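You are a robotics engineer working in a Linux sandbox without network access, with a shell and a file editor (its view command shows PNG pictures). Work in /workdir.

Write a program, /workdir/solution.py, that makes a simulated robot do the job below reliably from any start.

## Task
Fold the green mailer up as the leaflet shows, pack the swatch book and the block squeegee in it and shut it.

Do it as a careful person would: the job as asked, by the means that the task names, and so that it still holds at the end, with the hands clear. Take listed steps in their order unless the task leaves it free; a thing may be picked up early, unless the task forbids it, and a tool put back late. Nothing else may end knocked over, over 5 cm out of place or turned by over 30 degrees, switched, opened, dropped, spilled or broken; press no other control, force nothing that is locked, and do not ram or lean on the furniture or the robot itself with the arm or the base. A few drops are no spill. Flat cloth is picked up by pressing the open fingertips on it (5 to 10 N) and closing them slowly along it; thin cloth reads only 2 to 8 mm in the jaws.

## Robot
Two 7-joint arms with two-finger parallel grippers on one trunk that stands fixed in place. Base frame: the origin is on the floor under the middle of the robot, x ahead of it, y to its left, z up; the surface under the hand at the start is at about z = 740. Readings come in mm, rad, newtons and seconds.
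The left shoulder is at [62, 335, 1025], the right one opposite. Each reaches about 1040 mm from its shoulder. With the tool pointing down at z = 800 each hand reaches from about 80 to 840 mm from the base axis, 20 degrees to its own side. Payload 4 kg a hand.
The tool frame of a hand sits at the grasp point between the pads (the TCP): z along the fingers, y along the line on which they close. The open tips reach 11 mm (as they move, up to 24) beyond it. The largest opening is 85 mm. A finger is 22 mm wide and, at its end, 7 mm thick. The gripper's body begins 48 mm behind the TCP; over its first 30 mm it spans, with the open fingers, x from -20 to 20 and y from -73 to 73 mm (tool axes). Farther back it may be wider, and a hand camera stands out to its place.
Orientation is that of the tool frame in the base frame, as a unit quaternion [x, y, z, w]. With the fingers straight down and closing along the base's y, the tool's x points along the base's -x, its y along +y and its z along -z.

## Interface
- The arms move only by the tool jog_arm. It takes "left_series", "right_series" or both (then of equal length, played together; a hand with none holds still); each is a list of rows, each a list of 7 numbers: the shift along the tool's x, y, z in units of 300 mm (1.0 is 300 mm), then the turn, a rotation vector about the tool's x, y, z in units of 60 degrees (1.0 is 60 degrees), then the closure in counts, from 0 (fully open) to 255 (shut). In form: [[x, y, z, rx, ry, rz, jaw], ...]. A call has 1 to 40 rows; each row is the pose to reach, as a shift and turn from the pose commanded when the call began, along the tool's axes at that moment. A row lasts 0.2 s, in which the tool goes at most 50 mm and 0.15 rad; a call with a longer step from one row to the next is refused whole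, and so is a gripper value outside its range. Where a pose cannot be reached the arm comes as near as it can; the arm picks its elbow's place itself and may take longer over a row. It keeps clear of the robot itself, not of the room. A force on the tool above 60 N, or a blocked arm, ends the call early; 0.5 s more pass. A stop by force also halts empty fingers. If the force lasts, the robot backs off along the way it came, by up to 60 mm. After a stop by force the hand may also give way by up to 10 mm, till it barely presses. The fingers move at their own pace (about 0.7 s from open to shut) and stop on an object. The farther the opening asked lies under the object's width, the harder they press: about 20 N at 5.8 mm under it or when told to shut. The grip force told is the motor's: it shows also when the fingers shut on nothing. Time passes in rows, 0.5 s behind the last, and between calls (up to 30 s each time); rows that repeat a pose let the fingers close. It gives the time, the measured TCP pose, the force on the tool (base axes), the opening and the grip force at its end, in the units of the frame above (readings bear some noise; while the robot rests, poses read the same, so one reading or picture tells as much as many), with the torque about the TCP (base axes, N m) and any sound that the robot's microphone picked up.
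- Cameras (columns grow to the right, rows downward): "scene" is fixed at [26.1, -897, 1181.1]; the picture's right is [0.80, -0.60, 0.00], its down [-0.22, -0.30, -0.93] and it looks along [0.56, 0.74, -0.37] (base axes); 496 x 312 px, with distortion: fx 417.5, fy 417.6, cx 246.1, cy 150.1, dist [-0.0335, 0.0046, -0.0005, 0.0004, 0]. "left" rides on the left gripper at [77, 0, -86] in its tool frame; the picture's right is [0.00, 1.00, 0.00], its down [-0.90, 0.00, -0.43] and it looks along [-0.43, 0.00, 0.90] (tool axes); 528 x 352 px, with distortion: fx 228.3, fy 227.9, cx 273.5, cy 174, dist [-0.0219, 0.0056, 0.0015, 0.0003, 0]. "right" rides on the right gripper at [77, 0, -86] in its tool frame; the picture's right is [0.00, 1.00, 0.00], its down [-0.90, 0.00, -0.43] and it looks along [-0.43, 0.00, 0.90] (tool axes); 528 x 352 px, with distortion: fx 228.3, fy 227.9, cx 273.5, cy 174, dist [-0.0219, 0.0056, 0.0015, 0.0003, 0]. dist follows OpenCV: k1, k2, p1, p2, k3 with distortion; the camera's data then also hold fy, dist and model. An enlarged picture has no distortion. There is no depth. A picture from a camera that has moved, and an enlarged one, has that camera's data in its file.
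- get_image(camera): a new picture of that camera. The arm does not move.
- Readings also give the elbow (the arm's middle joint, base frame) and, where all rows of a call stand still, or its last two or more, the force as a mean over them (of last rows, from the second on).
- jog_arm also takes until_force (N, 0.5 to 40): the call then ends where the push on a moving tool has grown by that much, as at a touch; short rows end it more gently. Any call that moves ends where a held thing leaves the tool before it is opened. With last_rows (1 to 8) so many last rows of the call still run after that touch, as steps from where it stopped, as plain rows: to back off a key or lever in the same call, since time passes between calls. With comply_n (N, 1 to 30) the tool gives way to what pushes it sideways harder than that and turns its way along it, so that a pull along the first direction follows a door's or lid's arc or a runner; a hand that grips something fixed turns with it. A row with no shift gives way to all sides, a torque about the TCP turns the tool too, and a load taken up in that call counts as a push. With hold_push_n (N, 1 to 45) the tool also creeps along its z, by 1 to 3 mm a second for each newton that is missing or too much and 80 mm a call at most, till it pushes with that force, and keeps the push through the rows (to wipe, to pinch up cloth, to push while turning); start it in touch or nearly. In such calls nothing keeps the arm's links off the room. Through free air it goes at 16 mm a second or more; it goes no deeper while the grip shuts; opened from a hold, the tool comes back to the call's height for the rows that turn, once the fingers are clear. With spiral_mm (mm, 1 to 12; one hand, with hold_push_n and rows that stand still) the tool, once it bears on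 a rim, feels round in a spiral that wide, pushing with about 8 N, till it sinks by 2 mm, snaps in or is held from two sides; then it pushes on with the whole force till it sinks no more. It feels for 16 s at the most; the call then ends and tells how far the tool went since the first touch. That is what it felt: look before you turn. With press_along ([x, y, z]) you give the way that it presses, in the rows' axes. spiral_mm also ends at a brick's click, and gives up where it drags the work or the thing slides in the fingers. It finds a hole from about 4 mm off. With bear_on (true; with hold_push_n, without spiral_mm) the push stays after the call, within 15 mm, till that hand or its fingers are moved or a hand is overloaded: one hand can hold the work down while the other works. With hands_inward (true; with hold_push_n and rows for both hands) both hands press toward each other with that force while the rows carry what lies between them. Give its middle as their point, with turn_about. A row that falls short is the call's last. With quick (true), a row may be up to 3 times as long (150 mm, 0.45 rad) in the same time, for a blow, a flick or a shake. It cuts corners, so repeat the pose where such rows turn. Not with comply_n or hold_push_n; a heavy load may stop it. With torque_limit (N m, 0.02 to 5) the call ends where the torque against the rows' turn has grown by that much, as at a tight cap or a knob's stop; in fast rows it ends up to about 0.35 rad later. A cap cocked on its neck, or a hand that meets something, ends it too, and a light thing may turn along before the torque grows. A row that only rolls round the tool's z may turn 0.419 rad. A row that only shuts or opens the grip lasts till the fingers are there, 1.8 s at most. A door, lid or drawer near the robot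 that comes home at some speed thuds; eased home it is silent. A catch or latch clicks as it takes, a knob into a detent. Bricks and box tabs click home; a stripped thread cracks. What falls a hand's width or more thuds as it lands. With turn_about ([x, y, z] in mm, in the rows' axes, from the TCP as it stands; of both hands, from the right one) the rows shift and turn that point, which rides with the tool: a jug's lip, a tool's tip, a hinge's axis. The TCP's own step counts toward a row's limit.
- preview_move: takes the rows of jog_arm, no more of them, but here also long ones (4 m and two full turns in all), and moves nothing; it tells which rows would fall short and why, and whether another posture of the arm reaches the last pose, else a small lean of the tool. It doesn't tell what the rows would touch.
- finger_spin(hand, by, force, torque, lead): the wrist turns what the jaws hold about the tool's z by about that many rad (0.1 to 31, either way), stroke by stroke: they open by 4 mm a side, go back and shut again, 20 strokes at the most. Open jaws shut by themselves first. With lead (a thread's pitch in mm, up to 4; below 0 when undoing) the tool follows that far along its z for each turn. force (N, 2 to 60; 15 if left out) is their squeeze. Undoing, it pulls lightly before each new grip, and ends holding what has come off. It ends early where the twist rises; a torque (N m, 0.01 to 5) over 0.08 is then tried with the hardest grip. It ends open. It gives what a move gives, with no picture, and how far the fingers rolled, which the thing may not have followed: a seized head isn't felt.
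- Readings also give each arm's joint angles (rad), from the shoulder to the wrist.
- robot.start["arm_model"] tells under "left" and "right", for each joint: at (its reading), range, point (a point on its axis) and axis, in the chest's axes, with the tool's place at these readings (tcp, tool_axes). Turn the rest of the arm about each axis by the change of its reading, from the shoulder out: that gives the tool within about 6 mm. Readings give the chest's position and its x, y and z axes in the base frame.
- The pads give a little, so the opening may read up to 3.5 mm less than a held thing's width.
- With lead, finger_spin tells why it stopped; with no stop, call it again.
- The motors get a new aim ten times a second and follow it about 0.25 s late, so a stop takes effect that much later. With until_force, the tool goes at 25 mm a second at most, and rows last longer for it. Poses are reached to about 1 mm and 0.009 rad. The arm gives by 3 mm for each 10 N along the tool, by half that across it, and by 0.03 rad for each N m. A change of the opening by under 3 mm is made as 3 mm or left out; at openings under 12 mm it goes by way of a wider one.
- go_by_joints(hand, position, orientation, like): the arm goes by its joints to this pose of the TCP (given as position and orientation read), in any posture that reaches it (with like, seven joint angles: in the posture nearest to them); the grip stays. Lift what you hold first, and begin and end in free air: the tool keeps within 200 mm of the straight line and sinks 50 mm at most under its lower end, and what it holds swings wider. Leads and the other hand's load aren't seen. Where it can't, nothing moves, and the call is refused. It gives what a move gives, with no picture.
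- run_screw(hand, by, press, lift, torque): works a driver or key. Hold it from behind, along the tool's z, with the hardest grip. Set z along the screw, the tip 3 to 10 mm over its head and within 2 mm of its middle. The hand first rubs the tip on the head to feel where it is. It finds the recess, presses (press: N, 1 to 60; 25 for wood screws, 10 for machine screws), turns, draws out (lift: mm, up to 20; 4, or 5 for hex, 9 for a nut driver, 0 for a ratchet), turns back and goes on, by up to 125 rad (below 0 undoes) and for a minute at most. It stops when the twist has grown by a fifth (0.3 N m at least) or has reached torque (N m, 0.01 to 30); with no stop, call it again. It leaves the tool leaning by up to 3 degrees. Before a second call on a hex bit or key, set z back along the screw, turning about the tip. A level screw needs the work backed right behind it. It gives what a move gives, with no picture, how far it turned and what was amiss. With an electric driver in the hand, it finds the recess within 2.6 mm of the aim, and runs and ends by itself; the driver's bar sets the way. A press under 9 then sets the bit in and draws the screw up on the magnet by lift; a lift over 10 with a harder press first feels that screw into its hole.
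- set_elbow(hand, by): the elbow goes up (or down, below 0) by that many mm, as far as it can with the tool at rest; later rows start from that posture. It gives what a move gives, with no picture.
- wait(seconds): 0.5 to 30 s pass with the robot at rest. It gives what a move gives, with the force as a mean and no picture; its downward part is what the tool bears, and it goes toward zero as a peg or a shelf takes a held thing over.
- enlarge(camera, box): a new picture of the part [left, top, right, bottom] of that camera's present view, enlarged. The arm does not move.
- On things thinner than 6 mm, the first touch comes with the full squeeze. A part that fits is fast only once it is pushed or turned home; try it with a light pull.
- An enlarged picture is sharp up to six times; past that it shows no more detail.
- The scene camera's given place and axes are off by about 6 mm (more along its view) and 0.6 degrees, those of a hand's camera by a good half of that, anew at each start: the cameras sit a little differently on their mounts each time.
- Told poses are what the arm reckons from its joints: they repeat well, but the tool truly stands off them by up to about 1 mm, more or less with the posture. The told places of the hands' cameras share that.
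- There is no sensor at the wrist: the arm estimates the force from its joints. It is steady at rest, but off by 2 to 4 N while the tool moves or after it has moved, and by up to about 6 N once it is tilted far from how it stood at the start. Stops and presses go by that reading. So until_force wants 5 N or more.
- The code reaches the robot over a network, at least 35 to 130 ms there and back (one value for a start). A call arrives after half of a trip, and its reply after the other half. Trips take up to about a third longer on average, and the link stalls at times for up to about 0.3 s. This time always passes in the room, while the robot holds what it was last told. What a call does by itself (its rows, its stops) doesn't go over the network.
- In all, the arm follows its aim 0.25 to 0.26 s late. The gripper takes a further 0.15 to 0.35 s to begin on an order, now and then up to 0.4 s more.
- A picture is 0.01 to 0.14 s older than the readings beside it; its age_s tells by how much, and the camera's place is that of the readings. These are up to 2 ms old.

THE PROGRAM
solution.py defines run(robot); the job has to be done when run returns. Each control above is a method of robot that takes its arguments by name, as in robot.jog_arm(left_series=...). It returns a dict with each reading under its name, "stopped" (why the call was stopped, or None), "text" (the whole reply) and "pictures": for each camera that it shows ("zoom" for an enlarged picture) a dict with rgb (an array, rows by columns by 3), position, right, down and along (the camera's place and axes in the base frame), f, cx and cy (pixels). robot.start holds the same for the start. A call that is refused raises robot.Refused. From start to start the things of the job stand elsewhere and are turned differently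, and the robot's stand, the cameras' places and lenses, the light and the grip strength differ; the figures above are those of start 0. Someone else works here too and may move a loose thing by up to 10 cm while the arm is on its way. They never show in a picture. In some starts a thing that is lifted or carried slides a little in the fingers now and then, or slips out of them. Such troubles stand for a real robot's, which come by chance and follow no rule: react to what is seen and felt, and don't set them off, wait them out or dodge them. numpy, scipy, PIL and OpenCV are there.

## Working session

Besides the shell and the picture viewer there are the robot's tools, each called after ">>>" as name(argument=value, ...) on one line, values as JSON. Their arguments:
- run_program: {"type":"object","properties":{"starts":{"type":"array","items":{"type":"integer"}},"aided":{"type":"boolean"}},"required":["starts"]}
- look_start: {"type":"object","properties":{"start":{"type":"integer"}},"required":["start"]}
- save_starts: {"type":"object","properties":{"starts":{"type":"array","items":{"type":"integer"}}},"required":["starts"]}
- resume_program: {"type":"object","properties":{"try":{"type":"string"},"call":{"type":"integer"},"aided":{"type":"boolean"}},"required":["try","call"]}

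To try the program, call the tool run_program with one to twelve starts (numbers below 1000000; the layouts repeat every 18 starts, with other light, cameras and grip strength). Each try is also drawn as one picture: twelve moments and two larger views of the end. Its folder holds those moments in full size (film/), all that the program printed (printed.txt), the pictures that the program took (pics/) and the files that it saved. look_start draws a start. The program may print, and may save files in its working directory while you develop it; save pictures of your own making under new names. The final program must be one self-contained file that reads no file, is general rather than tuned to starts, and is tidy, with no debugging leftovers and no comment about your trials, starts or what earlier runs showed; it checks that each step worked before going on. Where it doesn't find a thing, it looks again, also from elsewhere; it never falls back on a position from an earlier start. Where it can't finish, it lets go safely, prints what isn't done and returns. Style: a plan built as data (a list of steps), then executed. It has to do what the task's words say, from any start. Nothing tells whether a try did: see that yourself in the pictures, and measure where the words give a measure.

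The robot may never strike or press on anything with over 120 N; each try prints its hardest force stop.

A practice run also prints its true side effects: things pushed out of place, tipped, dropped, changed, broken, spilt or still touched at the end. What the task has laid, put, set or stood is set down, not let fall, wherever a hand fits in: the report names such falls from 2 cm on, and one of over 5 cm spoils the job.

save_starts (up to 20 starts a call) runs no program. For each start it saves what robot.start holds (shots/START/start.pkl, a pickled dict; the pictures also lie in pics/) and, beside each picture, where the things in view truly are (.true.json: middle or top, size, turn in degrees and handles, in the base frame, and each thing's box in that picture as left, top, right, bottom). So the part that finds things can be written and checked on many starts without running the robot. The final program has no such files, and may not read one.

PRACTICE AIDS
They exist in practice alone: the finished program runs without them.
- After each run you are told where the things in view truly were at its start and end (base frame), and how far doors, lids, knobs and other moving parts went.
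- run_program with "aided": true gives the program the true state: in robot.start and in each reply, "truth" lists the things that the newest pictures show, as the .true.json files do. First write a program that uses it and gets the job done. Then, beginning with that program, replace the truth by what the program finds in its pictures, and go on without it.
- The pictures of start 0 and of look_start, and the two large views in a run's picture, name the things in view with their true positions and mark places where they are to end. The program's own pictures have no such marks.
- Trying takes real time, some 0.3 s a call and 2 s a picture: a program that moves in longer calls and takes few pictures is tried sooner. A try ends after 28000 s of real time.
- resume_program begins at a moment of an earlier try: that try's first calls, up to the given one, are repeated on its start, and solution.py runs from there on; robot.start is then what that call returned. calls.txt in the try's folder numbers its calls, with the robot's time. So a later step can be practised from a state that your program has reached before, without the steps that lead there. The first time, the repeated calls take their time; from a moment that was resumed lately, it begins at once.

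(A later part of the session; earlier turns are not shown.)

>>> run_program(starts=[200,201,202,203,204,205,206,207,208,209,210,211], aided=false)

```text
start 200: the program ran to its end; ended at 643 s after 331 calls; force stops 0; side effects: none; picture: runs/066_start200/film.png
truly, at the start (base frame, mm): green mailer middle [525.0, 70.0, 741.0], turned 108.0 degrees; swatch book middle [420.0, 403.0, 749.0], turned -158.0 degrees; green mailer inside top [521.0, 68.0, 743.0], turned 108.0 degrees; block squeegee middle [627.0, -201.0, 748.0], turned -67.0 degrees; green mailer left wall top middle [575.0, -80.0, 741.0], turned to 0.0 degrees (shut 90.0, open 0.0); green mailer left outer wall middle [564.0, -48.0, 741.0], turned to -0.0 degrees (shut 90.0, open 0.0); green mailer left inner wall middle [585.0, -112.0, 741.0], turned to 0.0 degrees (shut 90.0, open 0.0); green mailer left back ear middle [480.0, -66.0, 741.0], turned to 0.0 degrees (shut 90.0, open 0.0); green mailer left front ear middle [642.0, -12.0, 741.0], turned to -0.0 degrees (shut 90.0, open 0.0); green mailer left lid wing middle [394.0, -84.0, 741.0], turned to 0.0 degrees (shut 90.0, open 0.0); green mailer back wall middle [442.0, 42.0, 741.0], turned to -0.0 degrees (shut 90.0, open 0.0); green mailer front wall middle [607.0, 97.0, 741.0], turned to 0.0 degrees (shut 90.0, open 0.0); green mailer lid middle [361.0, 15.0, 741.0], turned to -0.0 degrees (shut 90.0, open 0.0); green mailer right inner wall middle [465.0, 251.0, 741.0], turned to 0.0 degrees (shut 90.0, open 0.0); green mailer right wall top middle [475.0, 220.0, 741.0], turned to 0.0 degrees (shut 90.0, open 0.0); green mailer right outer wall middle [486.0, 187.0, 741.0], turned to -0.0 degrees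 (shut 90.0, open 0.0)
truly, at the end (base frame, mm): green mailer left wall top middle [487.0, 92.0, 802.0], turned to 91.5 degrees (shut 90.0, open 0.0); green mailer right wall top middle [485.0, -88.0, 802.0], turned to 92.8 degrees (shut 90.0, open 0.0); green mailer left outer wall middle [487.0, 95.0, 772.0], turned to 89.6 degrees (shut 90.0, open 0.0); green mailer right outer wall middle [485.0, -92.0, 772.0], turned to 89.6 degrees (shut 90.0, open 0.0); green mailer left lid wing middle [488.0, 83.0, 778.0], turned to 91.2 degrees (shut 90.0, open 0.0); green mailer left inner wall middle [487.0, 88.0, 772.0], turned to 87.9 degrees (shut 90.0, open 0.0); green mailer right lid wing middle [486.0, -81.0, 778.0], turned to 89.1 degrees (shut 90.0, open 0.0); green mailer right inner wall middle [485.0, -85.0, 772.0], turned to 86.5 degrees (shut 90.0, open 0.0); green mailer lid middle [487.0, 2.0, 800.0], turned to 91.4 degrees (shut 90.0, open 0.0); green mailer front wall middle [429.0, 2.0, 772.0], turned to 89.3 degrees (shut 90.0, open 0.0); green mailer back wall middle [542.0, 1.0, 772.0], turned to 91.0 degrees (shut 90.0, open 0.0)
truly, parts that move: green mailer left wall top turns from 90 (shut) to 0 (open) degrees: 0 at the start, -0.7 to 98.9 on the way, 91.5 at the end; green mailer left outer wall turns from 90 (shut) to 0 (open) degrees: -0 at the start, -2.1 to 90.4 on the way, 89.6 at the end; green mailer left inner wall turns from 90 (shut) to 0 (open) degrees: 0 at the start, 0 to 107.6 on the way, 87.9 at the end; green mailer left back ear turns from 90 (shut) to 0 (open) degrees: 0 at the start, -74.9 to 172 on the way, 89.5 at the end; green mailer left front ear turns from 90 (shut) to 0 (open) degrees: -0 at the start, -72.1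 to 172 on the way, 89.5 at the end; green mailer left lid wing turns from 90 (shut) to 0 (open) degrees: 0 at the start, -1.2 to 172 on the way, 91.2 at the end; green mailer back wall turns from 90 (shut) to 0 (open) degrees: -0 at the start, -0.1 to 161.8 on the way, 91 at the end; green mailer front wall turns from 90 (shut) to 0 (open) degrees: 0 at the start, 0 to 159.3 on the way, 89.3 at the end
The mailer is folded, packed and shut.

start 201: the program ran to its end; ended at 324 s after 250 calls; force stops 0; side effects: none; picture: runs/066_start201/film.png
truly, at the start (base frame, mm): green mailer middle [580.0, 1.0, 741.0], turned -8.0 degrees; swatch book middle [469.0, 356.0, 749.0], turned -170.0 degrees; green mailer inside top [581.0, 5.0, 743.0], turned -8.0 degrees; block squeegee middle [488.0, -356.0, 748.0], turned 107.0 degrees; green mailer tuck flap middle [615.0, 252.0, 741.0], turned to -0.0 degrees (shut 90.0, open 0.0); green mailer left lid wing middle [500.0, 187.0, 741.0], turned to 0.0 degrees (shut 90.0, open 0.0); green mailer lid middle [604.0, 171.0, 741.0], turned to -0.0 degrees (shut 90.0, open 0.0); green mailer right lid wing middle [707.0, 158.0, 741.0], turned to 0.0 degrees (shut 90.0, open 0.0); green mailer left back ear middle [478.0, 101.0, 741.0], turned to 0.0 degrees (shut 90.0, open 0.0); green mailer back wall middle [592.0, 87.0, 741.0], turned to -0.0 degrees (shut 90.0, open 0.0); green mailer front wall middle [568.0, -85.0, 741.0], turned to 0.0 degrees (shut 90.0, open 0.0); green mailer left front ear middle [454.0, -68.0, 741.0], turned to -0.0 degrees (shut 90.0, open 0.0); green mailer right back ear middle [706.0, 70.0, 741.0], turned to 0.0 degrees (shut 90.0, open 0.0); green mailer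 right front ear middle [682.0, -100.0, 741.0], turned to -0.0 degrees (shut 90.0, open 0.0); green mailer left outer wall middle [457.0, 18.0, 741.0], turned to -0.0 degrees (shut 90.0, open 0.0); green mailer left wall top middle [424.0, 23.0, 741.0], turned to -0.0 degrees (shut 90.0, open 0.0)
truly, at the end (base frame, mm): green mailer middle [580.0, 1.0, 741.0], turned -8.0 degrees; swatch book middle [469.0, 356.0, 749.0], turned -170.0 degrees; green mailer inside top [581.0, 5.0, 743.0], turned -8.0 degrees; block squeegee middle [488.0, -356.0, 748.0], turned 107.0 degrees; green mailer lid middle [604.0, 171.0, 741.0], turned to -0.0 degrees (shut 90.0, open 0.0); green mailer tuck flap middle [615.0, 252.0, 741.0], turned to -0.0 degrees (shut 90.0, open 0.0); green mailer left lid wing middle [500.0, 187.0, 741.0], turned to 0.0 degrees (shut 90.0, open 0.0); green mailer back wall middle [592.0, 87.0, 741.0], turned to -0.0 degrees (shut 90.0, open 0.0); green mailer front wall middle [568.0, -85.0, 741.0], turned to 0.0 degrees (shut 90.0, open 0.0); green mailer right lid wing middle [707.0, 158.0, 741.0], turned to 0.0 degrees (shut 90.0, open 0.0); green mailer left back ear middle [478.0, 101.0, 741.0], turned to 0.0 degrees (shut 90.0, open 0.0); green mailer right front ear middle [682.0, -100.0, 741.0], turned to -0.0 degrees (shut 90.0, open 0.0); green mailer left front ear middle [454.0, -68.0, 741.0], turned to -0.0 degrees (shut 90.0, open 0.0); green mailer right back ear middle [706.0, 70.0, 741.0], turned to 0.0 degrees (shut 90.0, open 0.0); green mailer left outer wall middle [457.0, 18.0, 741.0], turned to -0.0 degrees (shut 90.0, open 0.0); green mailer right outer wall middle [703.0, -16.0, 741.0], turned to -0.0 degrees (shut 90.0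, open 0.0)
truly, parts that move: green mailer tuck flap turns from 90 (shut) to 0 (open) degrees: -0 at the start, -0 to -0 on the way, -0 at the end; green mailer left lid wing turns from 90 (shut) to 0 (open) degrees: 0 at the start, 0 to 0 on the way, 0 at the end; green mailer lid turns from 90 (shut) to 0 (open) degrees: -0 at the start, -0 to -0 on the way, -0 at the end; green mailer right lid wing turns from 90 (shut) to 0 (open) degrees: 0 at the start, 0 to 0 on the way, 0 at the end; green mailer left back ear turns from 90 (shut) to 0 (open) degrees: 0 at the start, 0 to 0 on the way, 0 at the end; green mailer back wall turns from 90 (shut) to 0 (open) degrees: -0 at the start, -0 to -0 on the way, -0 at the end; green mailer front wall turns from 90 (shut) to 0 (open) degrees: 0 at the start, 0 to 0 on the way, 0 at the end; green mailer left front ear turns from 90 (shut) to 0 (open) degrees: -0 at the start, -0 to -0 on the way, -0 at the end
lay the blank out: the swatch book could not be taken
lay the blank out: the swatch book could not be taken
lay the blank out: the swatch book could not be taken
lay the blank out: the swatch book could not be taken
lay the blank out: the swatch book could not be taken
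lay the blank out: the swatch book could not be taken
lay the blank out: the swatch book could not be taken
lay the blank out: the swatch book could not be taken
Gave up: it failed 8 times. Not done: lay the blank out; calibrate the cameras; raise the front wall; raise the back wall; turn the mailer's front to the robot; fold the left ears in; fold the right ears in; roll the right side wall in; roll the left side wall in; bend the lid back; pack the swatch book; pack the block squeegee; fold the flap; fold the wings; shut the lid

start 202: the program ran to its end; ended at 652 s after 338 calls; force stops 0; side effects: none; picture: runs/066_start202/film.png
truly, at the start (base frame, mm): green mailer middle [478.0, 57.0, 741.0], turned 167.0 degrees; swatch book middle [557.0, 363.0, 749.0], turned -108.0 degrees; green mailer inside top [477.0, 53.0, 743.0], turned 167.0 degrees; block squeegee middle [390.0, -337.0, 748.0], turned -116.0 degrees; green mailer front wall middle [497.0, 141.0, 741.0], turned to 0.0 degrees (shut 90.0, open 0.0); green mailer right front ear middle [384.0, 165.0, 741.0], turned to -0.0 degrees (shut 90.0, open 0.0); green mailer left front ear middle [608.0, 115.0, 741.0], turned to -0.0 degrees (shut 90.0, open 0.0); green mailer left lid wing middle [542.0, -135.0, 741.0], turned to 0.0 degrees (shut 90.0, open 0.0); green mailer tuck flap middle [422.0, -191.0, 741.0], turned to -0.0 degrees (shut 90.0, open 0.0); green mailer right outer wall middle [357.0, 84.0, 741.0], turned to -0.0 degrees (shut 90.0, open 0.0); green mailer lid middle [440.0, -112.0, 741.0], turned to -0.0 degrees (shut 90.0, open 0.0); green mailer right wall top middle [324.0, 91.0, 741.0], turned to -0.0 degrees (shut 90.0, open 0.0); green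 mailer left outer wall middle [599.0, 30.0, 741.0], turned to -0.0 degrees (shut 90.0, open 0.0); green mailer left back ear middle [571.0, -52.0, 741.0], turned to 0.0 degrees (shut 90.0, open 0.0); green mailer right inner wall middle [291.0, 98.0, 741.0], turned to 0.0 degrees (shut 90.0, open 0.0); green mailer left wall top middle [632.0, 22.0, 741.0], turned to 0.0 degrees (shut 90.0, open 0.0)
truly, at the end (base frame, mm): green mailer right wall top middle [466.0, -93.0, 802.0], turned to 92.6 degrees (shut 90.0, open 0.0); green mailer left wall top middle [465.0, 87.0, 802.0], turned to 91.9 degrees (shut 90.0, open 0.0); green mailer left outer wall middle [465.0, 90.0, 772.0], turned to 89.6 degrees (shut 90.0, open 0.0); green mailer right outer wall middle [466.0, -97.0, 772.0], turned to 89.6 degrees (shut 90.0, open 0.0); green mailer right lid wing middle [467.0, -86.0, 778.0], turned to 89.0 degrees (shut 90.0, open 0.0); green mailer left lid wing middle [466.0, 78.0, 778.0], turned to 92.2 degrees (shut 90.0, open 0.0); green mailer left inner wall middle [465.0, 83.0, 772.0], turned to 87.4 degrees (shut 90.0, open 0.0); green mailer right inner wall middle [466.0, -90.0, 772.0], turned to 86.8 degrees (shut 90.0, open 0.0); green mailer lid middle [466.0, -3.0, 800.0], turned to 91.3 degrees (shut 90.0, open 0.0); green mailer back wall middle [521.0, -3.0, 772.0], turned to 91.1 degrees (shut 90.0, open 0.0); green mailer front wall middle [409.0, -4.0, 772.0], turned to 89.3 degrees (shut 90.0, open 0.0); leaflet middle [836.0, 5.0, 873.0], turned -106.0 degrees
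truly, parts that move: green mailer front wall turns from 90 (shut) to 0 (open) degrees: 0 at the start, 0 to 157.9 on the way, 89.3 at the end; green mailer right front ear turns from 90 (shut) to 0 (open) degrees: -0 at the start, -67.4 to 172 on the way, 89.5 at the end; green mailer left front ear turns from 90 (shut) to 0 (open) degrees: -0 at the start, -67.4 to 172 on the way, 89.5 at the end; green mailer left lid wing turns from 90 (shut) to 0 (open) degrees: 0 at the start, -1.1 to 172 on the way, 92.2 at the end; green mailer tuck flap turns from 90 (shut) to 0 (open) degrees: -0 at the start, -21.4 to 125.3 on the way, 88.2 at the end; green mailer right outer wall turns from 90 (shut) to 0 (open) degrees: -0 at the start, -0 to 90.4 on the way, 89.6 at the end; green mailer lid turns from 90 (shut) to 0 (open) degrees: -0 at the start, -72.7 to 91.3 on the way, 91.3 at the end; green mailer right wall top turns from 90 (shut) to 0 (open) degrees: -0 at the start, -0.3 to 98.9 on the way, 92.6 at the end
The mailer is folded, packed and shut.

start 203: the program ran to its end; ended at 712 s after 391 calls; force stops 0; side effects: none; picture: runs/066_start203/film.png
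truly, at the start (base frame, mm): green mailer middle [506.0, -91.0, 741.0], turned -66.0 degrees; swatch book middle [721.0, 180.0, 749.0], turned 177.0 degrees; green mailer inside top [509.0, -90.0, 743.0], turned -66.0 degrees; block squeegee middle [667.0, -314.0, 748.0], turned -143.0 degrees; green mailer right inner wall middle [584.0, -266.0, 741.0], turned to 0.0 degrees (shut 90.0, open 0.0); green mailer right wall top middle [570.0, -235.0, 741.0], turned to 0.0 degrees (shut 90.0, open 0.0); green mailer right front ear middle [475.0, -231.0, 741.0], turned to -0.0 degrees (shut 90.0, open 0.0); green mailer right outer wall middle [556.0, -205.0, 741.0], turned to -0.0 degrees (shut 90.0, open 0.0); green mailer right back ear middle [631.0, -161.0, 741.0], turned to 0.0 degrees (shut 90.0, open 0.0); green mailer front wall middle [427.0, -127.0, 741.0], turned to 0.0 degrees (shut 90.0, open 0.0); green mailer right lid wing middle [706.0, -116.0, 741.0], turned to 0.0 degrees (shut 90.0, open 0.0); green mailer back wall middle [585.0, -56.0, 741.0], turned to -0.0 degrees (shut 90.0, open 0.0); green mailer lid middle [663.0, -21.0, 741.0], turned to -0.0 degrees (shut 90.0, open 0.0); green mailer left front ear middle [380.0, -22.0, 741.0], turned to -0.0 degrees (shut 90.0, open 0.0)
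truly, at the end (base frame, mm): green mailer right wall top middle [488.0, -95.0, 802.0], turned to 93.1 degrees (shut 90.0, open 0.0); green mailer left wall top middle [491.0, 85.0, 802.0], turned to 92.1 degrees (shut 90.0, open 0.0); green mailer right outer wall middle [488.0, -98.0, 772.0], turned to 89.6 degrees (shut 90.0, open 0.0); green mailer right lid wing middle [489.0, -87.0, 778.0], turned to 89.1 degrees (shut 90.0, open 0.0); green mailer right inner wall middle [489.0, -91.0, 772.0], turned to 86.2 degrees (shut 90.0, open 0.0); green mailer left outer wall middle [491.0, 89.0, 772.0], turned to 89.6 degrees (shut 90.0, open 0.0); green mailer left lid wing middle [492.0, 77.0, 778.0], turned to 90.4 degrees (shut 90.0, open 0.0); green mailer left inner wall middle [491.0, 81.0, 772.0], turned to 87.2 degrees (shut 90.0, open 0.0); green mailer lid middle [490.0, -5.0, 800.0], turned to 91.4 degrees (shut 90.0, open 0.0); green mailer front wall middle [433.0, -4.0, 772.0], turned to 89.4 degrees (shut 90.0, open 0.0); green mailer back wall middle [546.0, -6.0, 772.0], turned to 91.0 degrees (shut 90.0, open 0.0)
truly, parts that move: green mailer right inner wall turns from 90 (shut) to 0 (open) degrees: 0 at the start, 0 to 109.4 on the way, 86.2 at the end; green mailer right wall top turns from 90 (shut) to 0 (open) degrees: 0 at the start, -0.3 to 99 on the way, 93.1 at the end; green mailer right front ear turns from 90 (shut) to 0 (open) degrees: -0 at the start, -71.6 to 172 on the way, 89.5 at the end; green mailer right outer wall turns from 90 (shut) to 0 (open) degrees: -0 at the start, -0.1 to 90.4 on the way, 89.6 at the end; green mailer right back ear turns from 90 (shut) to 0 (open) degrees: 0 at the start, -76.5 to 172 on the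 way, 89.5 at the end; green mailer front wall turns from 90 (shut) to 0 (open) degrees: 0 at the start, 0 to 159.2 on the way, 89.4 at the end; green mailer right lid wing turns from 90 (shut) to 0 (open) degrees: 0 at the start, -0.2 to 172 on the way, 89.1 at the end; green mailer back wall turns from 90 (shut) to 0 (open) degrees: -0 at the start, -0.1 to 162 on the way, 91 at the end
the left hand was held up while letting go: a hand did not reach its goal
pack the swatch book: a hand did not reach its goal
The mailer is folded, packed and shut.

start 204: the program ran to its end; ended at 632 s after 334 calls; force stops 0; side effects: none; picture: runs/066_start204/film.png
truly, at the start (base frame, mm): green mailer middle [508.0, 48.0, 741.0], turned 42.0 degrees; swatch book middle [628.0, 413.0, 749.0], turned -67.0 degrees; green mailer inside top [505.0, 51.0, 743.0], turned 42.0 degrees; block squeegee middle [657.0, -326.0, 748.0], turned 156.0 degrees; green mailer left front ear middle [480.0, -92.0, 741.0], turned to -0.0 degrees (shut 90.0, open 0.0); green mailer right lid wing middle [469.0, 247.0, 741.0], turned to 0.0 degrees (shut 90.0, open 0.0); green mailer right back ear middle [536.0, 189.0, 741.0], turned to 0.0 degrees (shut 90.0, open 0.0); green mailer lid middle [392.0, 176.0, 741.0], turned to -0.0 degrees (shut 90.0, open 0.0); green mailer left wall top middle [391.0, -57.0, 741.0], turned to 0.0 degrees (shut 90.0, open 0.0); green mailer left inner wall middle [366.0, -80.0, 741.0], turned to 0.0 degrees (shut 90.0, open 0.0); green mailer back wall middle [450.0, 113.0, 741.0], turned to -0.0 degrees (shut 90.0, open 0.0); green mailer left outer wall middle [416.0, -35.0, 741.0], turned to -0.0 degrees (shut 90.0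, open 0.0); green mailer front wall middle [566.0, -16.0, 741.0], turned to 0.0 degrees (shut 90.0, open 0.0); green mailer right outer wall middle [600.0, 132.0, 741.0], turned to -0.0 degrees (shut 90.0, open 0.0); green mailer right wall top middle [625.0, 154.0, 741.0], turned to 0.0 degrees (shut 90.0, open 0.0); green mailer tuck flap middle [337.0, 237.0, 741.0], turned to -0.0 degrees (shut 90.0, open 0.0)
truly, at the end (base frame, mm): green mailer right wall top middle [481.0, -94.0, 802.0], turned to 92.6 degrees (shut 90.0, open 0.0); green mailer left wall top middle [480.0, 87.0, 802.0], turned to 92.1 degrees (shut 90.0, open 0.0); green mailer right outer wall middle [481.0, -97.0, 772.0], turned to 89.6 degrees (shut 90.0, open 0.0); green mailer right lid wing middle [482.0, -86.0, 778.0], turned to 89.1 degrees (shut 90.0, open 0.0); green mailer right inner wall middle [481.0, -90.0, 772.0], turned to 86.7 degrees (shut 90.0, open 0.0); green mailer left outer wall middle [480.0, 90.0, 772.0], turned to 89.6 degrees (shut 90.0, open 0.0); green mailer left lid wing middle [481.0, 78.0, 778.0], turned to 91.8 degrees (shut 90.0, open 0.0); green mailer left inner wall middle [480.0, 83.0, 772.0], turned to 87.2 degrees (shut 90.0, open 0.0); green mailer lid middle [481.0, -4.0, 800.0], turned to 91.4 degrees (shut 90.0, open 0.0); green mailer front wall middle [424.0, -4.0, 772.0], turned to 89.4 degrees (shut 90.0, open 0.0); green mailer back wall middle [537.0, -3.0, 772.0], turned to 91.0 degrees (shut 90.0, open 0.0)
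truly, parts that move: green mailer left front ear turns from 90 (shut) to 0 (open) degrees: -0 at the start, -73 to 172 on the way, 89.5 at the end; green mailer right lid wing turns from 90 (shut) to 0 (open) degrees: 0 at the start, -0.1 to 172 on the way, 89.1 at the end; green mailer right back ear turns from 90 (shut) to 0 (open) degrees: 0 at the start, -74.6 to 172 on the way, 89.5 at the end; green mailer lid turns from 90 (shut) to 0 (open) degrees: -0 at the start, -72.5 to 91.4 on the way, 91.4 at the end; green mailer left wall top turns from 90 (shut) to 0 (open) degrees: 0 at the start, -0.4 to 99 on the way, 92.1 at the end; green mailer left inner wall turns from 90 (shut) to 0 (open) degrees: 0 at the start, 0 to 109.2 on the way, 87.2 at the end; green mailer back wall turns from 90 (shut) to 0 (open) degrees: -0 at the start, -0.1 to 161.8 on the way, 91 at the end; green mailer left outer wall turns from 90 (shut) to 0 (open) degrees: -0 at the start, -1.9 to 90.4 on the way, 89.6 at the end
The mailer is folded, packed and shut.

start 205: the program ran to its end; ended at 785 s after 386 calls; force stops 2, the hardest at 60 N; side effects: none; picture: runs/066_start205/film.png
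truly, at the start (base frame, mm): green mailer middle [500.0, 95.0, 741.0], turned -171.0 degrees; swatch book middle [436.0, 377.0, 749.0], turned 168.0 degrees; green mailer inside top [500.0, 92.0, 743.0], turned -171.0 degrees; block squeegee middle [565.0, -274.0, 748.0], turned -142.0 degrees; green mailer left front ear middle [600.0, 198.0, 741.0], turned to -0.0 degrees (shut 90.0, open 0.0); green mailer front wall middle [487.0, 181.0, 741.0], turned to 0.0 degrees (shut 90.0, open 0.0); green mailer right lid wing middle [423.0, -92.0, 741.0], turned to 0.0 degrees (shut 90.0, open 0.0); green mailer lid middle [526.0, -75.0, 741.0], turned to -0.0 degrees (shut 90.0, open 0.0); green mailer tuck flap middle [539.0, -156.0, 741.0], turned to -0.0 degrees (shut 90.0, open 0.0); green mailer right back ear middle [399.0, -7.0, 741.0], turned to 0.0 degrees (shut 90.0, open 0.0); green mailer back wall middle [513.0, 9.0, 741.0], turned to -0.0 degrees (shut 90.0, open 0.0); green mailer right front ear middle [373.0, 163.0, 741.0], turned to -0.0 degrees (shut 90.0, open 0.0); green mailer left outer wall middle [622.0, 114.0, 741.0], turned to -0.0 degrees (shut 90.0, open 0.0); green mailer left lid wing middle [630.0, -60.0, 741.0], turned to 0.0 degrees (shut 90.0, open 0.0); green mailer left wall top middle [656.0, 120.0, 741.0], turned to 0.0 degrees (shut 90.0, open 0.0); green mailer right outer wall middle [377.0, 76.0, 741.0], turned to -0.0 degrees (shut 90.0, open 0.0)
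truly, at the end (base frame, mm): green mailer right wall top middle [416.0, -91.0, 802.0], turned to 92.8 degrees (shut 90.0, open 0.0); green mailer left wall top middle [422.0, 89.0, 802.0], turned to 91.4 degrees (shut 90.0, open 0.0); green mailer right outer wall middle [416.0, -95.0, 772.0], turned to 89.6 degrees (shut 90.0, open 0.0); green mailer left outer wall middle [422.0, 92.0, 772.0], turned to 89.6 degrees (shut 90.0, open 0.0); green mailer right lid wing middle [418.0, -84.0, 778.0], turned to 89.1 degrees (shut 90.0, open 0.0); green mailer right inner wall middle [416.0, -88.0, 772.0], turned to 86.5 degrees (shut 90.0, open 0.0); green mailer left lid wing middle [423.0, 80.0, 778.0], turned to 92.5 degrees (shut 90.0, open 0.0); green mailer left inner wall middle [422.0, 85.0, 772.0], turned to 88.0 degrees (shut 90.0, open 0.0); green mailer lid middle [420.0, -1.0, 800.0], turned to 91.5 degrees (shut 90.0, open 0.0); green mailer back wall middle [475.0, -3.0, 772.0], turned to 90.9 degrees (shut 90.0, open 0.0); green mailer front wall middle [362.0, 1.0, 772.0], turned to 89.4 degrees (shut 90.0, open 0.0); leaflet middle [812.0, -131.0, 873.0], turned -75.0 degrees
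truly, parts that move: green mailer left front ear turns from 90 (shut) to 0 (open) degrees: -0 at the start, -65.2 to 172 on the way, 89.5 at the end; green mailer front wall turns from 90 (shut) to 0 (open) degrees: 0 at the start, 0 to 157.2 on the way, 89.4 at the end; green mailer right lid wing turns from 90 (shut) to 0 (open) degrees: 0 at the start, -0.4 to 172 on the way, 89.1 at the end; green mailer lid turns from 90 (shut) to 0 (open) degrees: -0 at the start, -72.4 to 91.5 on the way, 91.5 at the end; green mailer tuck flap turns from 90 (shut) to 0 (open) degrees: -0 at the start, -22.1 to 125 on the way, 88.1 at the end; green mailer right back ear turns from 90 (shut) to 0 (open) degrees: 0 at the start, -72.6 to 172 on the way, 89.5 at the end; green mailer back wall turns from 90 (shut) to 0 (open) degrees: -0 at the start, -0.1 to 161.3 on the way, 90.9 at the end; green mailer right front ear turns from 90 (shut) to 0 (open) degrees: -0 at the start, -65.2 to 172 on the way, 89.6 at the end
lay the blank out: stopped in row 26 (right hand): the force on the tool passed its limit at 60 N (the readings are from after the stop); the commanded pose is now the measured one
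raise the back wall: stopped in row 18 (left hand): the force on the tool passed its limit at 60 N (the readings are from after the stop); the commanded pose is now the measured one
shut the lid: the lid stands at 51 degrees
The mailer is folded, packed and shut.

start 206: the program ran to its end; ended at 739 s after 389 calls; force stops 0; side effects: none; picture: runs/066_start206/film.png
truly, at the start (base frame, mm): green mailer middle [342.0, -21.0, 741.0], turned -90.0 degrees; swatch book middle [384.0, 346.0, 749.0], turned 43.0 degrees; green mailer inside top [346.0, -21.0, 743.0], turned -90.0 degrees; block squeegee middle [552.0, -261.0, 748.0], turned 166.0 degrees; green mailer left lid wing middle [515.0, 83.0, 741.0], turned to 0.0 degrees (shut 90.0, open 0.0); green mailer right lid wing middle [515.0, -126.0, 741.0], turned to 0.0 degrees (shut 90.0, open 0.0); green mailer left back ear middle [427.0, 94.0, 741.0], turned to 0.0 degrees (shut 90.0, open 0.0); green mailer right back ear middle [427.0, -136.0, 741.0], turned to 0.0 degrees (shut 90.0, open 0.0); green mailer left inner wall middle [341.0, 170.0, 741.0], turned to 0.0 degrees (shut 90.0, open 0.0); green mailer left wall top middle [341.0, 137.0, 741.0], turned to 0.0 degrees (shut 90.0, open 0.0); green mailer left outer wall middle [341.0, 103.0, 741.0], turned to -0.0 degrees (shut 90.0, open 0.0); green mailer right wall top middle [342.0, -179.0, 741.0], turned to 0.0 degrees (shut 90.0, open 0.0); green mailer lid middle [514.0, -21.0, 741.0], turned to -0.0 degrees (shut 90.0, open 0.0); green mailer right inner wall middle [342.0, -212.0, 741.0], turned to 0.0 degrees (shut 90.0, open 0.0); green mailer right outer wall middle [342.0, -145.0, 741.0], turned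 to -0.0 degrees (shut 90.0, open 0.0); green mailer back wall middle [429.0, -21.0, 741.0], turned to -0.0 degrees (shut 90.0, open 0.0)
truly, at the end (base frame, mm): green mailer right wall top middle [482.0, -94.0, 802.0], turned to 93.1 degrees (shut 90.0, open 0.0); green mailer left wall top middle [479.0, 87.0, 802.0], turned to 92.0 degrees (shut 90.0, open 0.0); green mailer right outer wall middle [482.0, -97.0, 772.0], turned to 89.6 degrees (shut 90.0, open 0.0); green mailer left outer wall middle [479.0, 90.0, 772.0], turned to 89.6 degrees (shut 90.0, open 0.0); green mailer right lid wing middle [483.0, -86.0, 778.0], turned to 89.1 degrees (shut 90.0, open 0.0); green mailer right inner wall middle [482.0, -90.0, 772.0], turned to 86.3 degrees (shut 90.0, open 0.0); green mailer left lid wing middle [480.0, 78.0, 778.0], turned to 91.7 degrees (shut 90.0, open 0.0); green mailer left inner wall middle [479.0, 83.0, 772.0], turned to 87.3 degrees (shut 90.0, open 0.0); green mailer lid middle [481.0, -3.0, 800.0], turned to 91.4 degrees (shut 90.0, open 0.0); green mailer front wall middle [424.0, -4.0, 772.0], turned to 89.4 degrees (shut 90.0, open 0.0); green mailer back wall middle [536.0, -2.0, 772.0], turned to 91.0 degrees (shut 90.0, open 0.0); leaflet middle [823.0, 107.0, 873.0], turned -91.0 degrees
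truly, parts that move: green mailer left lid wing turns from 90 (shut) to 0 (open) degrees: 0 at the start, -0.1 to 172 on the way, 91.7 at the end; green mailer right lid wing turns from 90 (shut) to 0 (open) degrees: 0 at the start, -0.4 to 172 on the way, 89.1 at the end; green mailer left back ear turns from 90 (shut) to 0 (open) degrees: 0 at the start, -78.4 to 172 on the way, 89.5 at the end; green mailer right back ear turns from 90 (shut) to 0 (open) degrees: 0 at the start, -78.4 to 172 on the way, 89.5 at the end; green mailer left inner wall turns from 90 (shut) to 0 (open) degrees: 0 at the start, 0 to 109.7 on the way, 87.3 at the end; green mailer left wall top turns from 90 (shut) to 0 (open) degrees: 0 at the start, -0.4 to 99 on the way, 92 at the end; green mailer left outer wall turns from 90 (shut) to 0 (open) degrees: -0 at the start, -5.2 to 90.4 on the way, 89.6 at the end; green mailer right wall top turns from 90 (shut) to 0 (open) degrees: 0 at the start, -0.3 to 99 on the way, 93.1 at the end
lay the blank out: the block squeegee is not to be seen
pack the block squeegee: the load slipped out of the fingers
pack the block squeegee: the load slipped out of the fingers
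The mailer is folded, packed and shut.

start 207: the program ran to its end; ended at 706 s after 359 calls; force stops 0; side effects: none; picture: runs/066_start207/film.png
truly, at the start (base frame, mm): green mailer middle [527.0, -115.0, 741.0], turned -109.0 degrees; swatch book middle [651.0, 229.0, 749.0], turned -71.0 degrees; green mailer inside top [531.0, -116.0, 743.0], turned -109.0 degrees; block squeegee middle [637.0, -317.0, 748.0], turned -63.0 degrees; green mailer right inner wall middle [466.0, -296.0, 741.0], turned to 0.0 degrees (shut 90.0, open 0.0); green mailer right back ear middle [572.0, -251.0, 741.0], turned to 0.0 degrees (shut 90.0, open 0.0); green mailer right wall top middle [477.0, -264.0, 741.0], turned to 0.0 degrees (shut 90.0, open 0.0); green mailer right outer wall middle [487.0, -232.0, 741.0], turned to -0.0 degrees (shut 90.0, open 0.0); green mailer right lid wing middle [658.0, -269.0, 741.0], turned to 0.0 degrees (shut 90.0, open 0.0); green mailer left inner wall middle [589.0, 66.0, 741.0], turned to 0.0 degrees (shut 90.0, open 0.0); green mailer right front ear middle [409.0, -196.0, 741.0], turned to -0.0 degrees (shut 90.0, open 0.0); green mailer left wall top middle [578.0, 35.0, 741.0], turned to 0.0 degrees (shut 90.0, open 0.0); green mailer back wall middle [610.0, -143.0, 741.0], turned to -0.0 degrees (shut 90.0, open 0.0); green mailer left front ear middle [483.0, 22.0, 741.0], turned to -0.0 degrees (shut 90.0, open 0.0); green mailer left outer wall middle [567.0, 3.0, 741.0], turned to -0.0 degrees (shut 90.0, open 0.0); green mailer lid middle [691.0, -170.0, 741.0], turned to -0.0 degrees (shut 90.0, open 0.0)
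truly, at the end (base frame, mm): green mailer right wall top middle [470.0, -94.0, 802.0], turned to 92.4 degrees (shut 90.0, open 0.0); green mailer left wall top middle [476.0, 86.0, 802.0], turned to 92.0 degrees (shut 90.0, open 0.0); green mailer right outer wall middle [470.0, -98.0, 772.0], turned to 89.6 degrees (shut 90.0, open 0.0); green mailer right lid wing middle [471.0, -86.0, 778.0], turned to 89.1 degrees (shut 90.0, open 0.0); green mailer right inner wall middle [470.0, -90.0, 772.0], turned to 86.9 degrees (shut 90.0, open 0.0); green mailer left outer wall middle [476.0, 89.0, 772.0], turned to 89.6 degrees (shut 90.0, open 0.0); green mailer left lid wing middle [476.0, 77.0, 778.0], turned to 91.6 degrees (shut 90.0, open 0.0); green mailer left inner wall middle [475.0, 82.0, 772.0], turned to 87.3 degrees (shut 90.0, open 0.0); green mailer lid middle [473.0, -4.0, 800.0], turned to 91.4 degrees (shut 90.0, open 0.0); green mailer back wall middle [529.0, -6.0, 772.0], turned to 91.0 degrees (shut 90.0, open 0.0); green mailer front wall middle [416.0, -2.0, 772.0], turned to 89.4 degrees (shut 90.0, open 0.0)
truly, parts that move: green mailer right inner wall turns from 90 (shut) to 0 (open) degrees: 0 at the start, 0 to 110.1 on the way, 86.9 at the end; green mailer right back ear turns from 90 (shut) to 0 (open) degrees: 0 at the start, -76.3 to 172 on the way, 89.5 at the end; green mailer right wall top turns from 90 (shut) to 0 (open) degrees: 0 at the start, -0.4 to 97.8 on the way, 92.4 at the end; green mailer right outer wall turns from 90 (shut) to 0 (open) degrees: -0 at the start, -0.1 to 90.4 on the way, 89.6 at the end; green mailer right lid wing turns from 90 (shut) to 0 (open) degrees: 0 at the start, -0.2 to 172 on the way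, 89.1 at the end; green mailer left inner wall turns from 90 (shut) to 0 (open) degrees: 0 at the start, 0 to 108.8 on the way, 87.3 at the end; green mailer right front ear turns from 90 (shut) to 0 (open) degrees: -0 at the start, -73.1 to 172 on the way, 89.6 at the end; green mailer left wall top turns from 90 (shut) to 0 (open) degrees: 0 at the start, -0.3 to 98.9 on the way, 92 at the end
The mailer is folded, packed and shut.

start 208: the program ran to its end; ended at 661 s after 347 calls; force stops 0; side effects: none; picture: runs/066_start208/film.png
truly, at the start (base frame, mm): green mailer middle [399.0, 21.0, 741.0], turned -124.0 degrees; swatch book middle [410.0, 265.0, 749.0], turned -144.0 degrees; green mailer inside top [402.0, 18.0, 743.0], turned -124.0 degrees; block squeegee middle [481.0, -297.0, 748.0], turned 146.0 degrees; green mailer right lid wing middle [484.0, -163.0, 741.0], turned to 0.0 degrees (shut 90.0, open 0.0); green mailer left inner wall middle [505.0, 179.0, 741.0], turned to 0.0 degrees (shut 90.0, open 0.0); green mailer left wall top middle [487.0, 152.0, 741.0], turned to 0.0 degrees (shut 90.0, open 0.0); green mailer left outer wall middle [468.0, 124.0, 741.0], turned to -0.0 degrees (shut 90.0, open 0.0); green mailer lid middle [542.0, -75.0, 741.0], turned to -0.0 degrees (shut 90.0, open 0.0); green mailer tuck flap middle [610.0, -121.0, 741.0], turned to -0.0 degrees (shut 90.0, open 0.0); green mailer right back ear middle [406.0, -123.0, 741.0], turned to 0.0 degrees (shut 90.0, open 0.0); green mailer left front ear middle [392.0, 164.0, 741.0], turned to -0.0 degrees (shut 90.0, open 0.0); green mailer left back ear middle [534.0, 68.0, 741.0], turned to 0.0 degrees (shut 90.0, open 0.0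); green mailer back wall middle [471.0, -28.0, 741.0], turned to -0.0 degrees (shut 90.0, open 0.0); green mailer right outer wall middle [330.0, -82.0, 741.0], turned to -0.0 degrees (shut 90.0, open 0.0); green mailer right wall top middle [311.0, -111.0, 741.0], turned to 0.0 degrees (shut 90.0, open 0.0)
truly, at the end (base frame, mm): green mailer right wall top middle [479.0, -96.0, 802.0], turned to 92.5 degrees (shut 90.0, open 0.0); green mailer left wall top middle [490.0, 84.0, 802.0], turned to 92.3 degrees (shut 90.0, open 0.0); green mailer right outer wall middle [479.0, -99.0, 772.0], turned to 89.6 degrees (shut 90.0, open 0.0); green mailer right lid wing middle [480.0, -88.0, 778.0], turned to 89.1 degrees (shut 90.0, open 0.0); green mailer right inner wall middle [479.0, -92.0, 772.0], turned to 86.8 degrees (shut 90.0, open 0.0); green mailer left outer wall middle [490.0, 88.0, 772.0], turned to 89.6 degrees (shut 90.0, open 0.0); green mailer left lid wing middle [491.0, 76.0, 778.0], turned to 90.8 degrees (shut 90.0, open 0.0); green mailer left inner wall middle [490.0, 81.0, 772.0], turned to 87.0 degrees (shut 90.0, open 0.0); green mailer lid middle [485.0, -6.0, 800.0], turned to 91.4 degrees (shut 90.0, open 0.0); green mailer back wall middle [540.0, -9.0, 772.0], turned to 91.0 degrees (shut 90.0, open 0.0); green mailer tuck flap middle [431.0, -2.0, 771.0], turned to 88.1 degrees (shut 90.0, open 0.0); green mailer front wall middle [428.0, -2.0, 772.0], turned to 89.4 degrees (shut 90.0, open 0.0); leaflet middle [834.0, -49.0, 873.0], turned -81.0 degrees; ball of twine middle [845.0, 420.0, 775.0], turned -90.0 degrees
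truly, parts that move: green mailer right lid wing turns from 90 (shut) to 0 (open) degrees: 0 at the start, 0 to 172 on the way, 89.1 at the end; green mailer left inner wall turns from 90 (shut) to 0 (open) degrees: 0 at the start, 0 to 109 on the way, 87 at the end; green mailer left wall top turns from 90 (shut) to 0 (open) degrees: 0 at the start, -0.4 to 99 on the way, 92.3 at the end; green mailer left outer wall turns from 90 (shut) to 0 (open) degrees: -0 at the start, -5.1 to 90.4 on the way, 89.6 at the end; green mailer lid turns from 90 (shut) to 0 (open) degrees: -0 at the start, -73.3 to 91.5 on the way, 91.4 at the end; green mailer tuck flap turns from 90 (shut) to 0 (open) degrees: -0 at the start, -21.7 to 127.1 on the way, 88.1 at the end; green mailer right back ear turns from 90 (shut) to 0 (open) degrees: 0 at the start, -76.7 to 172 on the way, 89.5 at the end; green mailer left front ear turns from 90 (shut) to 0 (open) degrees: -0 at the start, -67.7 to 172 on the way, 89.5 at the end
pack the swatch book: the load slipped out of the fingers
The mailer is folded, packed and shut.

start 209: the program ran to its end; ended at 608 s after 307 calls; force stops 0; side effects: none; picture: runs/066_start209/film.png
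truly, at the start (base frame, mm): green mailer middle [447.0, 11.0, 741.0], turned -95.0 degrees; swatch book middle [493.0, 353.0, 749.0], turned 81.0 degrees; green mailer inside top [451.0, 11.0, 743.0], turned -95.0 degrees; block squeegee middle [669.0, -388.0, 748.0], turned 161.0 degrees; green mailer left inner wall middle [465.0, 201.0, 741.0], turned to 0.0 degrees (shut 90.0, open 0.0); green mailer left wall top middle [462.0, 168.0, 741.0], turned to 0.0 degrees (shut 90.0, open 0.0); green mailer left outer wall middle [458.0, 134.0, 741.0], turned to -0.0 degrees (shut 90.0, open 0.0); green mailer left back ear middle [543.0, 117.0, 741.0], turned to 0.0 degrees (shut 90.0, open 0.0); green mailer left front ear middle [372.0, 133.0, 741.0], turned to -0.0 degrees (shut 90.0, open 0.0); green mailer left lid wing middle [629.0, 98.0, 741.0], turned to 0.0 degrees (shut 90.0, open 0.0); green mailer back wall middle [533.0, 3.0, 741.0], turned to -0.0 degrees (shut 90.0, open 0.0); green mailer front wall middle [360.0, 19.0, 741.0], turned to 0.0 degrees (shut 90.0, open 0.0); green mailer lid middle [618.0, -5.0, 741.0], turned to -0.0 degrees (shut 90.0, open 0.0); green mailer tuck flap middle [700.0, -13.0, 741.0], turned to -0.0 degrees (shut 90.0, open 0.0); green mailer right back ear middle [521.0, -112.0, 741.0], turned to 0.0 degrees (shut 90.0, open 0.0); green mailer right outer wall middle [435.0, -113.0, 741.0], turned to -0.0 degrees (shut 90.0, open 0.0)
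truly, at the end (base frame, mm): green mailer right wall top middle [472.0, -93.0, 802.0], turned to 93.5 degrees (shut 90.0, open 0.0); green mailer left wall top middle [468.0, 87.0, 802.0], turned to 92.1 degrees (shut 90.0, open 0.0); green mailer right outer wall middle [472.0, -97.0, 772.0], turned to 89.6 degrees (shut 90.0, open 0.0); green mailer right lid wing middle [472.0, -86.0, 778.0], turned to 89.1 degrees (shut 90.0, open 0.0); green mailer right inner wall middle [471.0, -90.0, 772.0], turned to 85.9 degrees (shut 90.0, open 0.0); green mailer left outer wall middle [468.0, 90.0, 772.0], turned to 89.6 degrees (shut 90.0, open 0.0); green mailer left lid wing middle [469.0, 78.0, 778.0], turned to 92.5 degrees (shut 90.0, open 0.0); green mailer left inner wall middle [468.0, 83.0, 772.0], turned to 87.2 degrees (shut 90.0, open 0.0); green mailer lid middle [470.0, -3.0, 800.0], turned to 91.5 degrees (shut 90.0, open 0.0); green mailer back wall middle [526.0, -2.0, 772.0], turned to 90.9 degrees (shut 90.0, open 0.0); green mailer front wall middle [413.0, -4.0, 772.0], turned to 89.4 degrees (shut 90.0, open 0.0); leaflet middle [824.0, -46.0, 873.0], turned -95.0 degrees
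truly, parts that move: green mailer left inner wall turns from 90 (shut) to 0 (open) degrees: 0 at the start, 0 to 109.2 on the way, 87.2 at the end; green mailer left wall top turns from 90 (shut) to 0 (open) degrees: 0 at the start, -0.3 to 99 on the way, 92.1 at the end; green mailer left outer wall turns from 90 (shut) to 0 (open) degrees: -0 at the start, -3.3 to 90.4 on the way, 89.6 at the end; green mailer left back ear turns from 90 (shut) to 0 (open) degrees: 0 at the start, -76.1 to 172 on the way, 89.5 at the end; green mailer left front ear turns from 90 (shut) to 0 (open) degrees: -0 at the start, -69.5 to 172 on the way, 89.5 at the end; green mailer left lid wing turns from 90 (shut) to 0 (open) degrees: 0 at the start, -0.3 to 172 on the way, 92.5 at the end; green mailer back wall turns from 90 (shut) to 0 (open) degrees: -0 at the start, -0.1 to 162 on the way, 90.9 at the end; green mailer front wall turns from 90 (shut) to 0 (open) degrees: 0 at the start, 0 to 158.5 on the way, 89.4 at the end
The mailer is folded, packed and shut.

start 210: the program ran to its end; ended at 650 s after 328 calls; force stops 0; side effects: none; picture: runs/066_start210/film.png
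truly, at the start (base frame, mm): green mailer middle [382.0, 126.0, 741.0], turned -105.0 degrees; swatch book middle [371.0, 424.0, 749.0], turned -172.0 degrees; green mailer inside top [386.0, 125.0, 743.0], turned -105.0 degrees; block squeegee middle [481.0, -176.0, 748.0], turned 90.0 degrees; green mailer left inner wall middle [433.0, 310.0, 741.0], turned to 0.0 degrees (shut 90.0, open 0.0); green mailer right wall top middle [340.0, -26.0, 741.0], turned to 0.0 degrees (shut 90.0, open 0.0); green mailer right inner wall middle [332.0, -58.0, 741.0], turned to 0.0 degrees (shut 90.0, open 0.0); green mailer left wall top middle [424.0, 278.0, 741.0], turned to 0.0 degrees (shut 90.0, open 0.0); green mailer right outer wall middle [349.0, 6.0, 741.0], turned to -0.0 degrees (shut 90.0, open 0.0); green mailer right back ear middle [434.0, -8.0, 741.0], turned to 0.0 degrees (shut 90.0, open 0.0); green mailer left outer wall middle [415.0, 245.0, 741.0], turned to -0.0 degrees (shut 90.0, open 0.0); green mailer left back ear middle [496.0, 214.0, 741.0], turned to 0.0 degrees (shut 90.0, open 0.0); green mailer right front ear middle [269.0, 38.0, 741.0], turned to -0.0 degrees (shut 90.0, open 0.0); green mailer right lid wing middle [522.0, -21.0, 741.0], turned to 0.0 degrees (shut 90.0, open 0.0); green mailer left front ear middle [330.0, 259.0, 741.0], turned to -0.0 degrees (shut 90.0, open 0.0); green mailer back wall middle [466.0, 103.0, 741.0], turned to -0.0 degrees (shut 90.0, open 0.0)
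truly, at the end (base frame, mm): green mailer right wall top middle [466.0, -94.0, 802.0], turned to 92.7 degrees (shut 90.0, open 0.0); green mailer left wall top middle [470.0, 86.0, 802.0], turned to 92.1 degrees (shut 90.0, open 0.0); green mailer right outer wall middle [466.0, -97.0, 772.0], turned to 89.6 degrees (shut 90.0, open 0.0); green mailer right lid wing middle [467.0, -86.0, 778.0], turned to 89.1 degrees (shut 90.0, open 0.0); green mailer right inner wall middle [467.0, -90.0, 772.0], turned to 86.7 degrees (shut 90.0, open 0.0); green mailer left outer wall middle [470.0, 90.0, 772.0], turned to 89.6 degrees (shut 90.0, open 0.0); green mailer left lid wing middle [471.0, 77.0, 778.0], turned to 91.5 degrees (shut 90.0, open 0.0); green mailer left inner wall middle [470.0, 82.0, 772.0], turned to 87.2 degrees (shut 90.0, open 0.0); green mailer lid middle [469.0, -4.0, 800.0], turned to 91.4 degrees (shut 90.0, open 0.0); green mailer back wall middle [524.0, -5.0, 772.0], turned to 91.0 degrees (shut 90.0, open 0.0); green mailer front wall middle [412.0, -3.0, 772.0], turned to 89.4 degrees (shut 90.0, open 0.0); leaflet middle [814.0, 15.0, 873.0], turned -80.0 degrees
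truly, parts that move: green mailer left inner wall turns from 90 (shut) to 0 (open) degrees: 0 at the start, 0 to 108.9 on the way, 87.2 at the end; green mailer right wall top turns from 90 (shut) to 0 (open) degrees: 0 at the start, -0.5 to 98.8 on the way, 92.7 at the end; green mailer right inner wall turns from 90 (shut) to 0 (open) degrees: 0 at the start, 0 to 108.4 on the way, 86.7 at the end; green mailer left wall top turns from 90 (shut) to 0 (open) degrees: 0 at the start, -0.5 to 99 on the way, 92.1 at the end; green mailer right outer wall turns from 90 (shut) to 0 (open) degrees: -0 at the start, -0.1 to 90.4 on the way, 89.6 at the end; green mailer right back ear turns from 90 (shut) to 0 (open) degrees: 0 at the start, -76 to 172 on the way, 89.5 at the end; green mailer left outer wall turns from 90 (shut) to 0 (open) degrees: -0 at the start, -1.9 to 90.4 on the way, 89.6 at the end; green mailer left back ear turns from 90 (shut) to 0 (open) degrees: 0 at the start, -76 to 172 on the way, 89.5 at the end
The mailer is folded, packed and shut.

start 211: the program ran to its end; ended at 715 s after 377 calls; force stops 0; side effects: none; picture: runs/066_start211/film.png
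truly, at the start (base frame, mm): green mailer middle [537.0, -61.0, 741.0], turned 163.0 degrees; swatch book middle [692.0, 203.0, 749.0], turned -74.0 degrees; green mailer inside top [536.0, -65.0, 743.0], turned 163.0 degrees; block squeegee middle [591.0, -356.0, 748.0], turned -117.0 degrees; green mailer left lid wing middle [585.0, -257.0, 741.0], turned to 0.0 degrees (shut 90.0, open 0.0); green mailer tuck flap middle [461.0, -303.0, 741.0], turned to -0.0 degrees (shut 90.0, open 0.0); green mailer lid middle [486.0, -225.0, 741.0], turned to -0.0 degrees (shut 90.0, open 0.0); green mailer left back ear middle [621.0, -177.0, 741.0], turned to 0.0 degrees (shut 90.0, open 0.0); green mailer right front ear middle [453.0, 55.0, 741.0], turned to -0.0 degrees (shut 90.0, open 0.0); green mailer back wall middle [511.0, -144.0, 741.0], turned to -0.0 degrees (shut 90.0, open 0.0); green mailer right lid wing middle [386.0, -195.0, 741.0], turned to 0.0 degrees (shut 90.0, open 0.0); green mailer front wall middle [563.0, 22.0, 741.0], turned to 0.0 degrees (shut 90.0, open 0.0); green mailer left outer wall middle [655.0, -98.0, 741.0], turned to -0.0 degrees (shut 90.0, open 0.0); green mailer right outer wall middle [419.0, -24.0, 741.0], turned to -0.0 degrees (shut 90.0, open 0.0); green mailer left wall top middle [688.0, -108.0, 741.0], turned to 0.0 degrees (shut 90.0, open 0.0); green mailer right wall top middle [386.0, -14.0, 741.0], turned to 0.0 degrees (shut 90.0, open 0.0)
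truly, at the end (base frame, mm): green mailer right wall top middle [479.0, -94.0, 802.0], turned to 92.6 degrees (shut 90.0, open 0.0); green mailer left wall top middle [476.0, 86.0, 802.0], turned to 92.3 degrees (shut 90.0, open 0.0); green mailer right outer wall middle [479.0, -97.0, 772.0], turned to 89.6 degrees (shut 90.0, open 0.0); green mailer right lid wing middle [480.0, -86.0, 778.0], turned to 89.1 degrees (shut 90.0, open 0.0); green mailer right inner wall middle [479.0, -90.0, 772.0], turned to 86.7 degrees (shut 90.0, open 0.0); green mailer left outer wall middle [476.0, 90.0, 772.0], turned to 89.6 degrees (shut 90.0, open 0.0); green mailer left lid wing middle [477.0, 78.0, 778.0], turned to 91.4 degrees (shut 90.0, open 0.0); green mailer left inner wall middle [476.0, 83.0, 772.0], turned to 87.0 degrees (shut 90.0, open 0.0); green mailer lid middle [478.0, -4.0, 800.0], turned to 91.4 degrees (shut 90.0, open 0.0); green mailer front wall middle [421.0, -5.0, 772.0], turned to 89.4 degrees (shut 90.0, open 0.0); green mailer back wall middle [533.0, -3.0, 772.0], turned to 91.0 degrees (shut 90.0, open 0.0)
truly, parts that move: green mailer left lid wing turns from 90 (shut) to 0 (open) degrees: 0 at the start, -0.4 to 172 on the way, 91.4 at the end; green mailer tuck flap turns from 90 (shut) to 0 (open) degrees: -0 at the start, -21.4 to 124.7 on the way, 88.2 at the end; green mailer lid turns from 90 (shut) to 0 (open) degrees: -0 at the start, -71.7 to 91.4 on the way, 91.4 at the end; green mailer left back ear turns from 90 (shut) to 0 (open) degrees: 0 at the start, -77.7 to 172 on the way, 89.5 at the end; green mailer right front ear turns from 90 (shut) to 0 (open) degrees: -0 at the start, -72.1 to 172 on the way, 89.5 at the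 end; green mailer back wall turns from 90 (shut) to 0 (open) degrees: -0 at the start, -0.2 to 162.3 on the way, 91 at the end; green mailer right lid wing turns from 90 (shut) to 0 (open) degrees: 0 at the start, -0.6 to 172 on the way, 89.1 at the end; green mailer front wall turns from 90 (shut) to 0 (open) degrees: 0 at the start, 0 to 159.3 on the way, 89.4 at the end
pack the swatch book: the load slipped out of the fingers
The mailer is folded, packed and shut.
```

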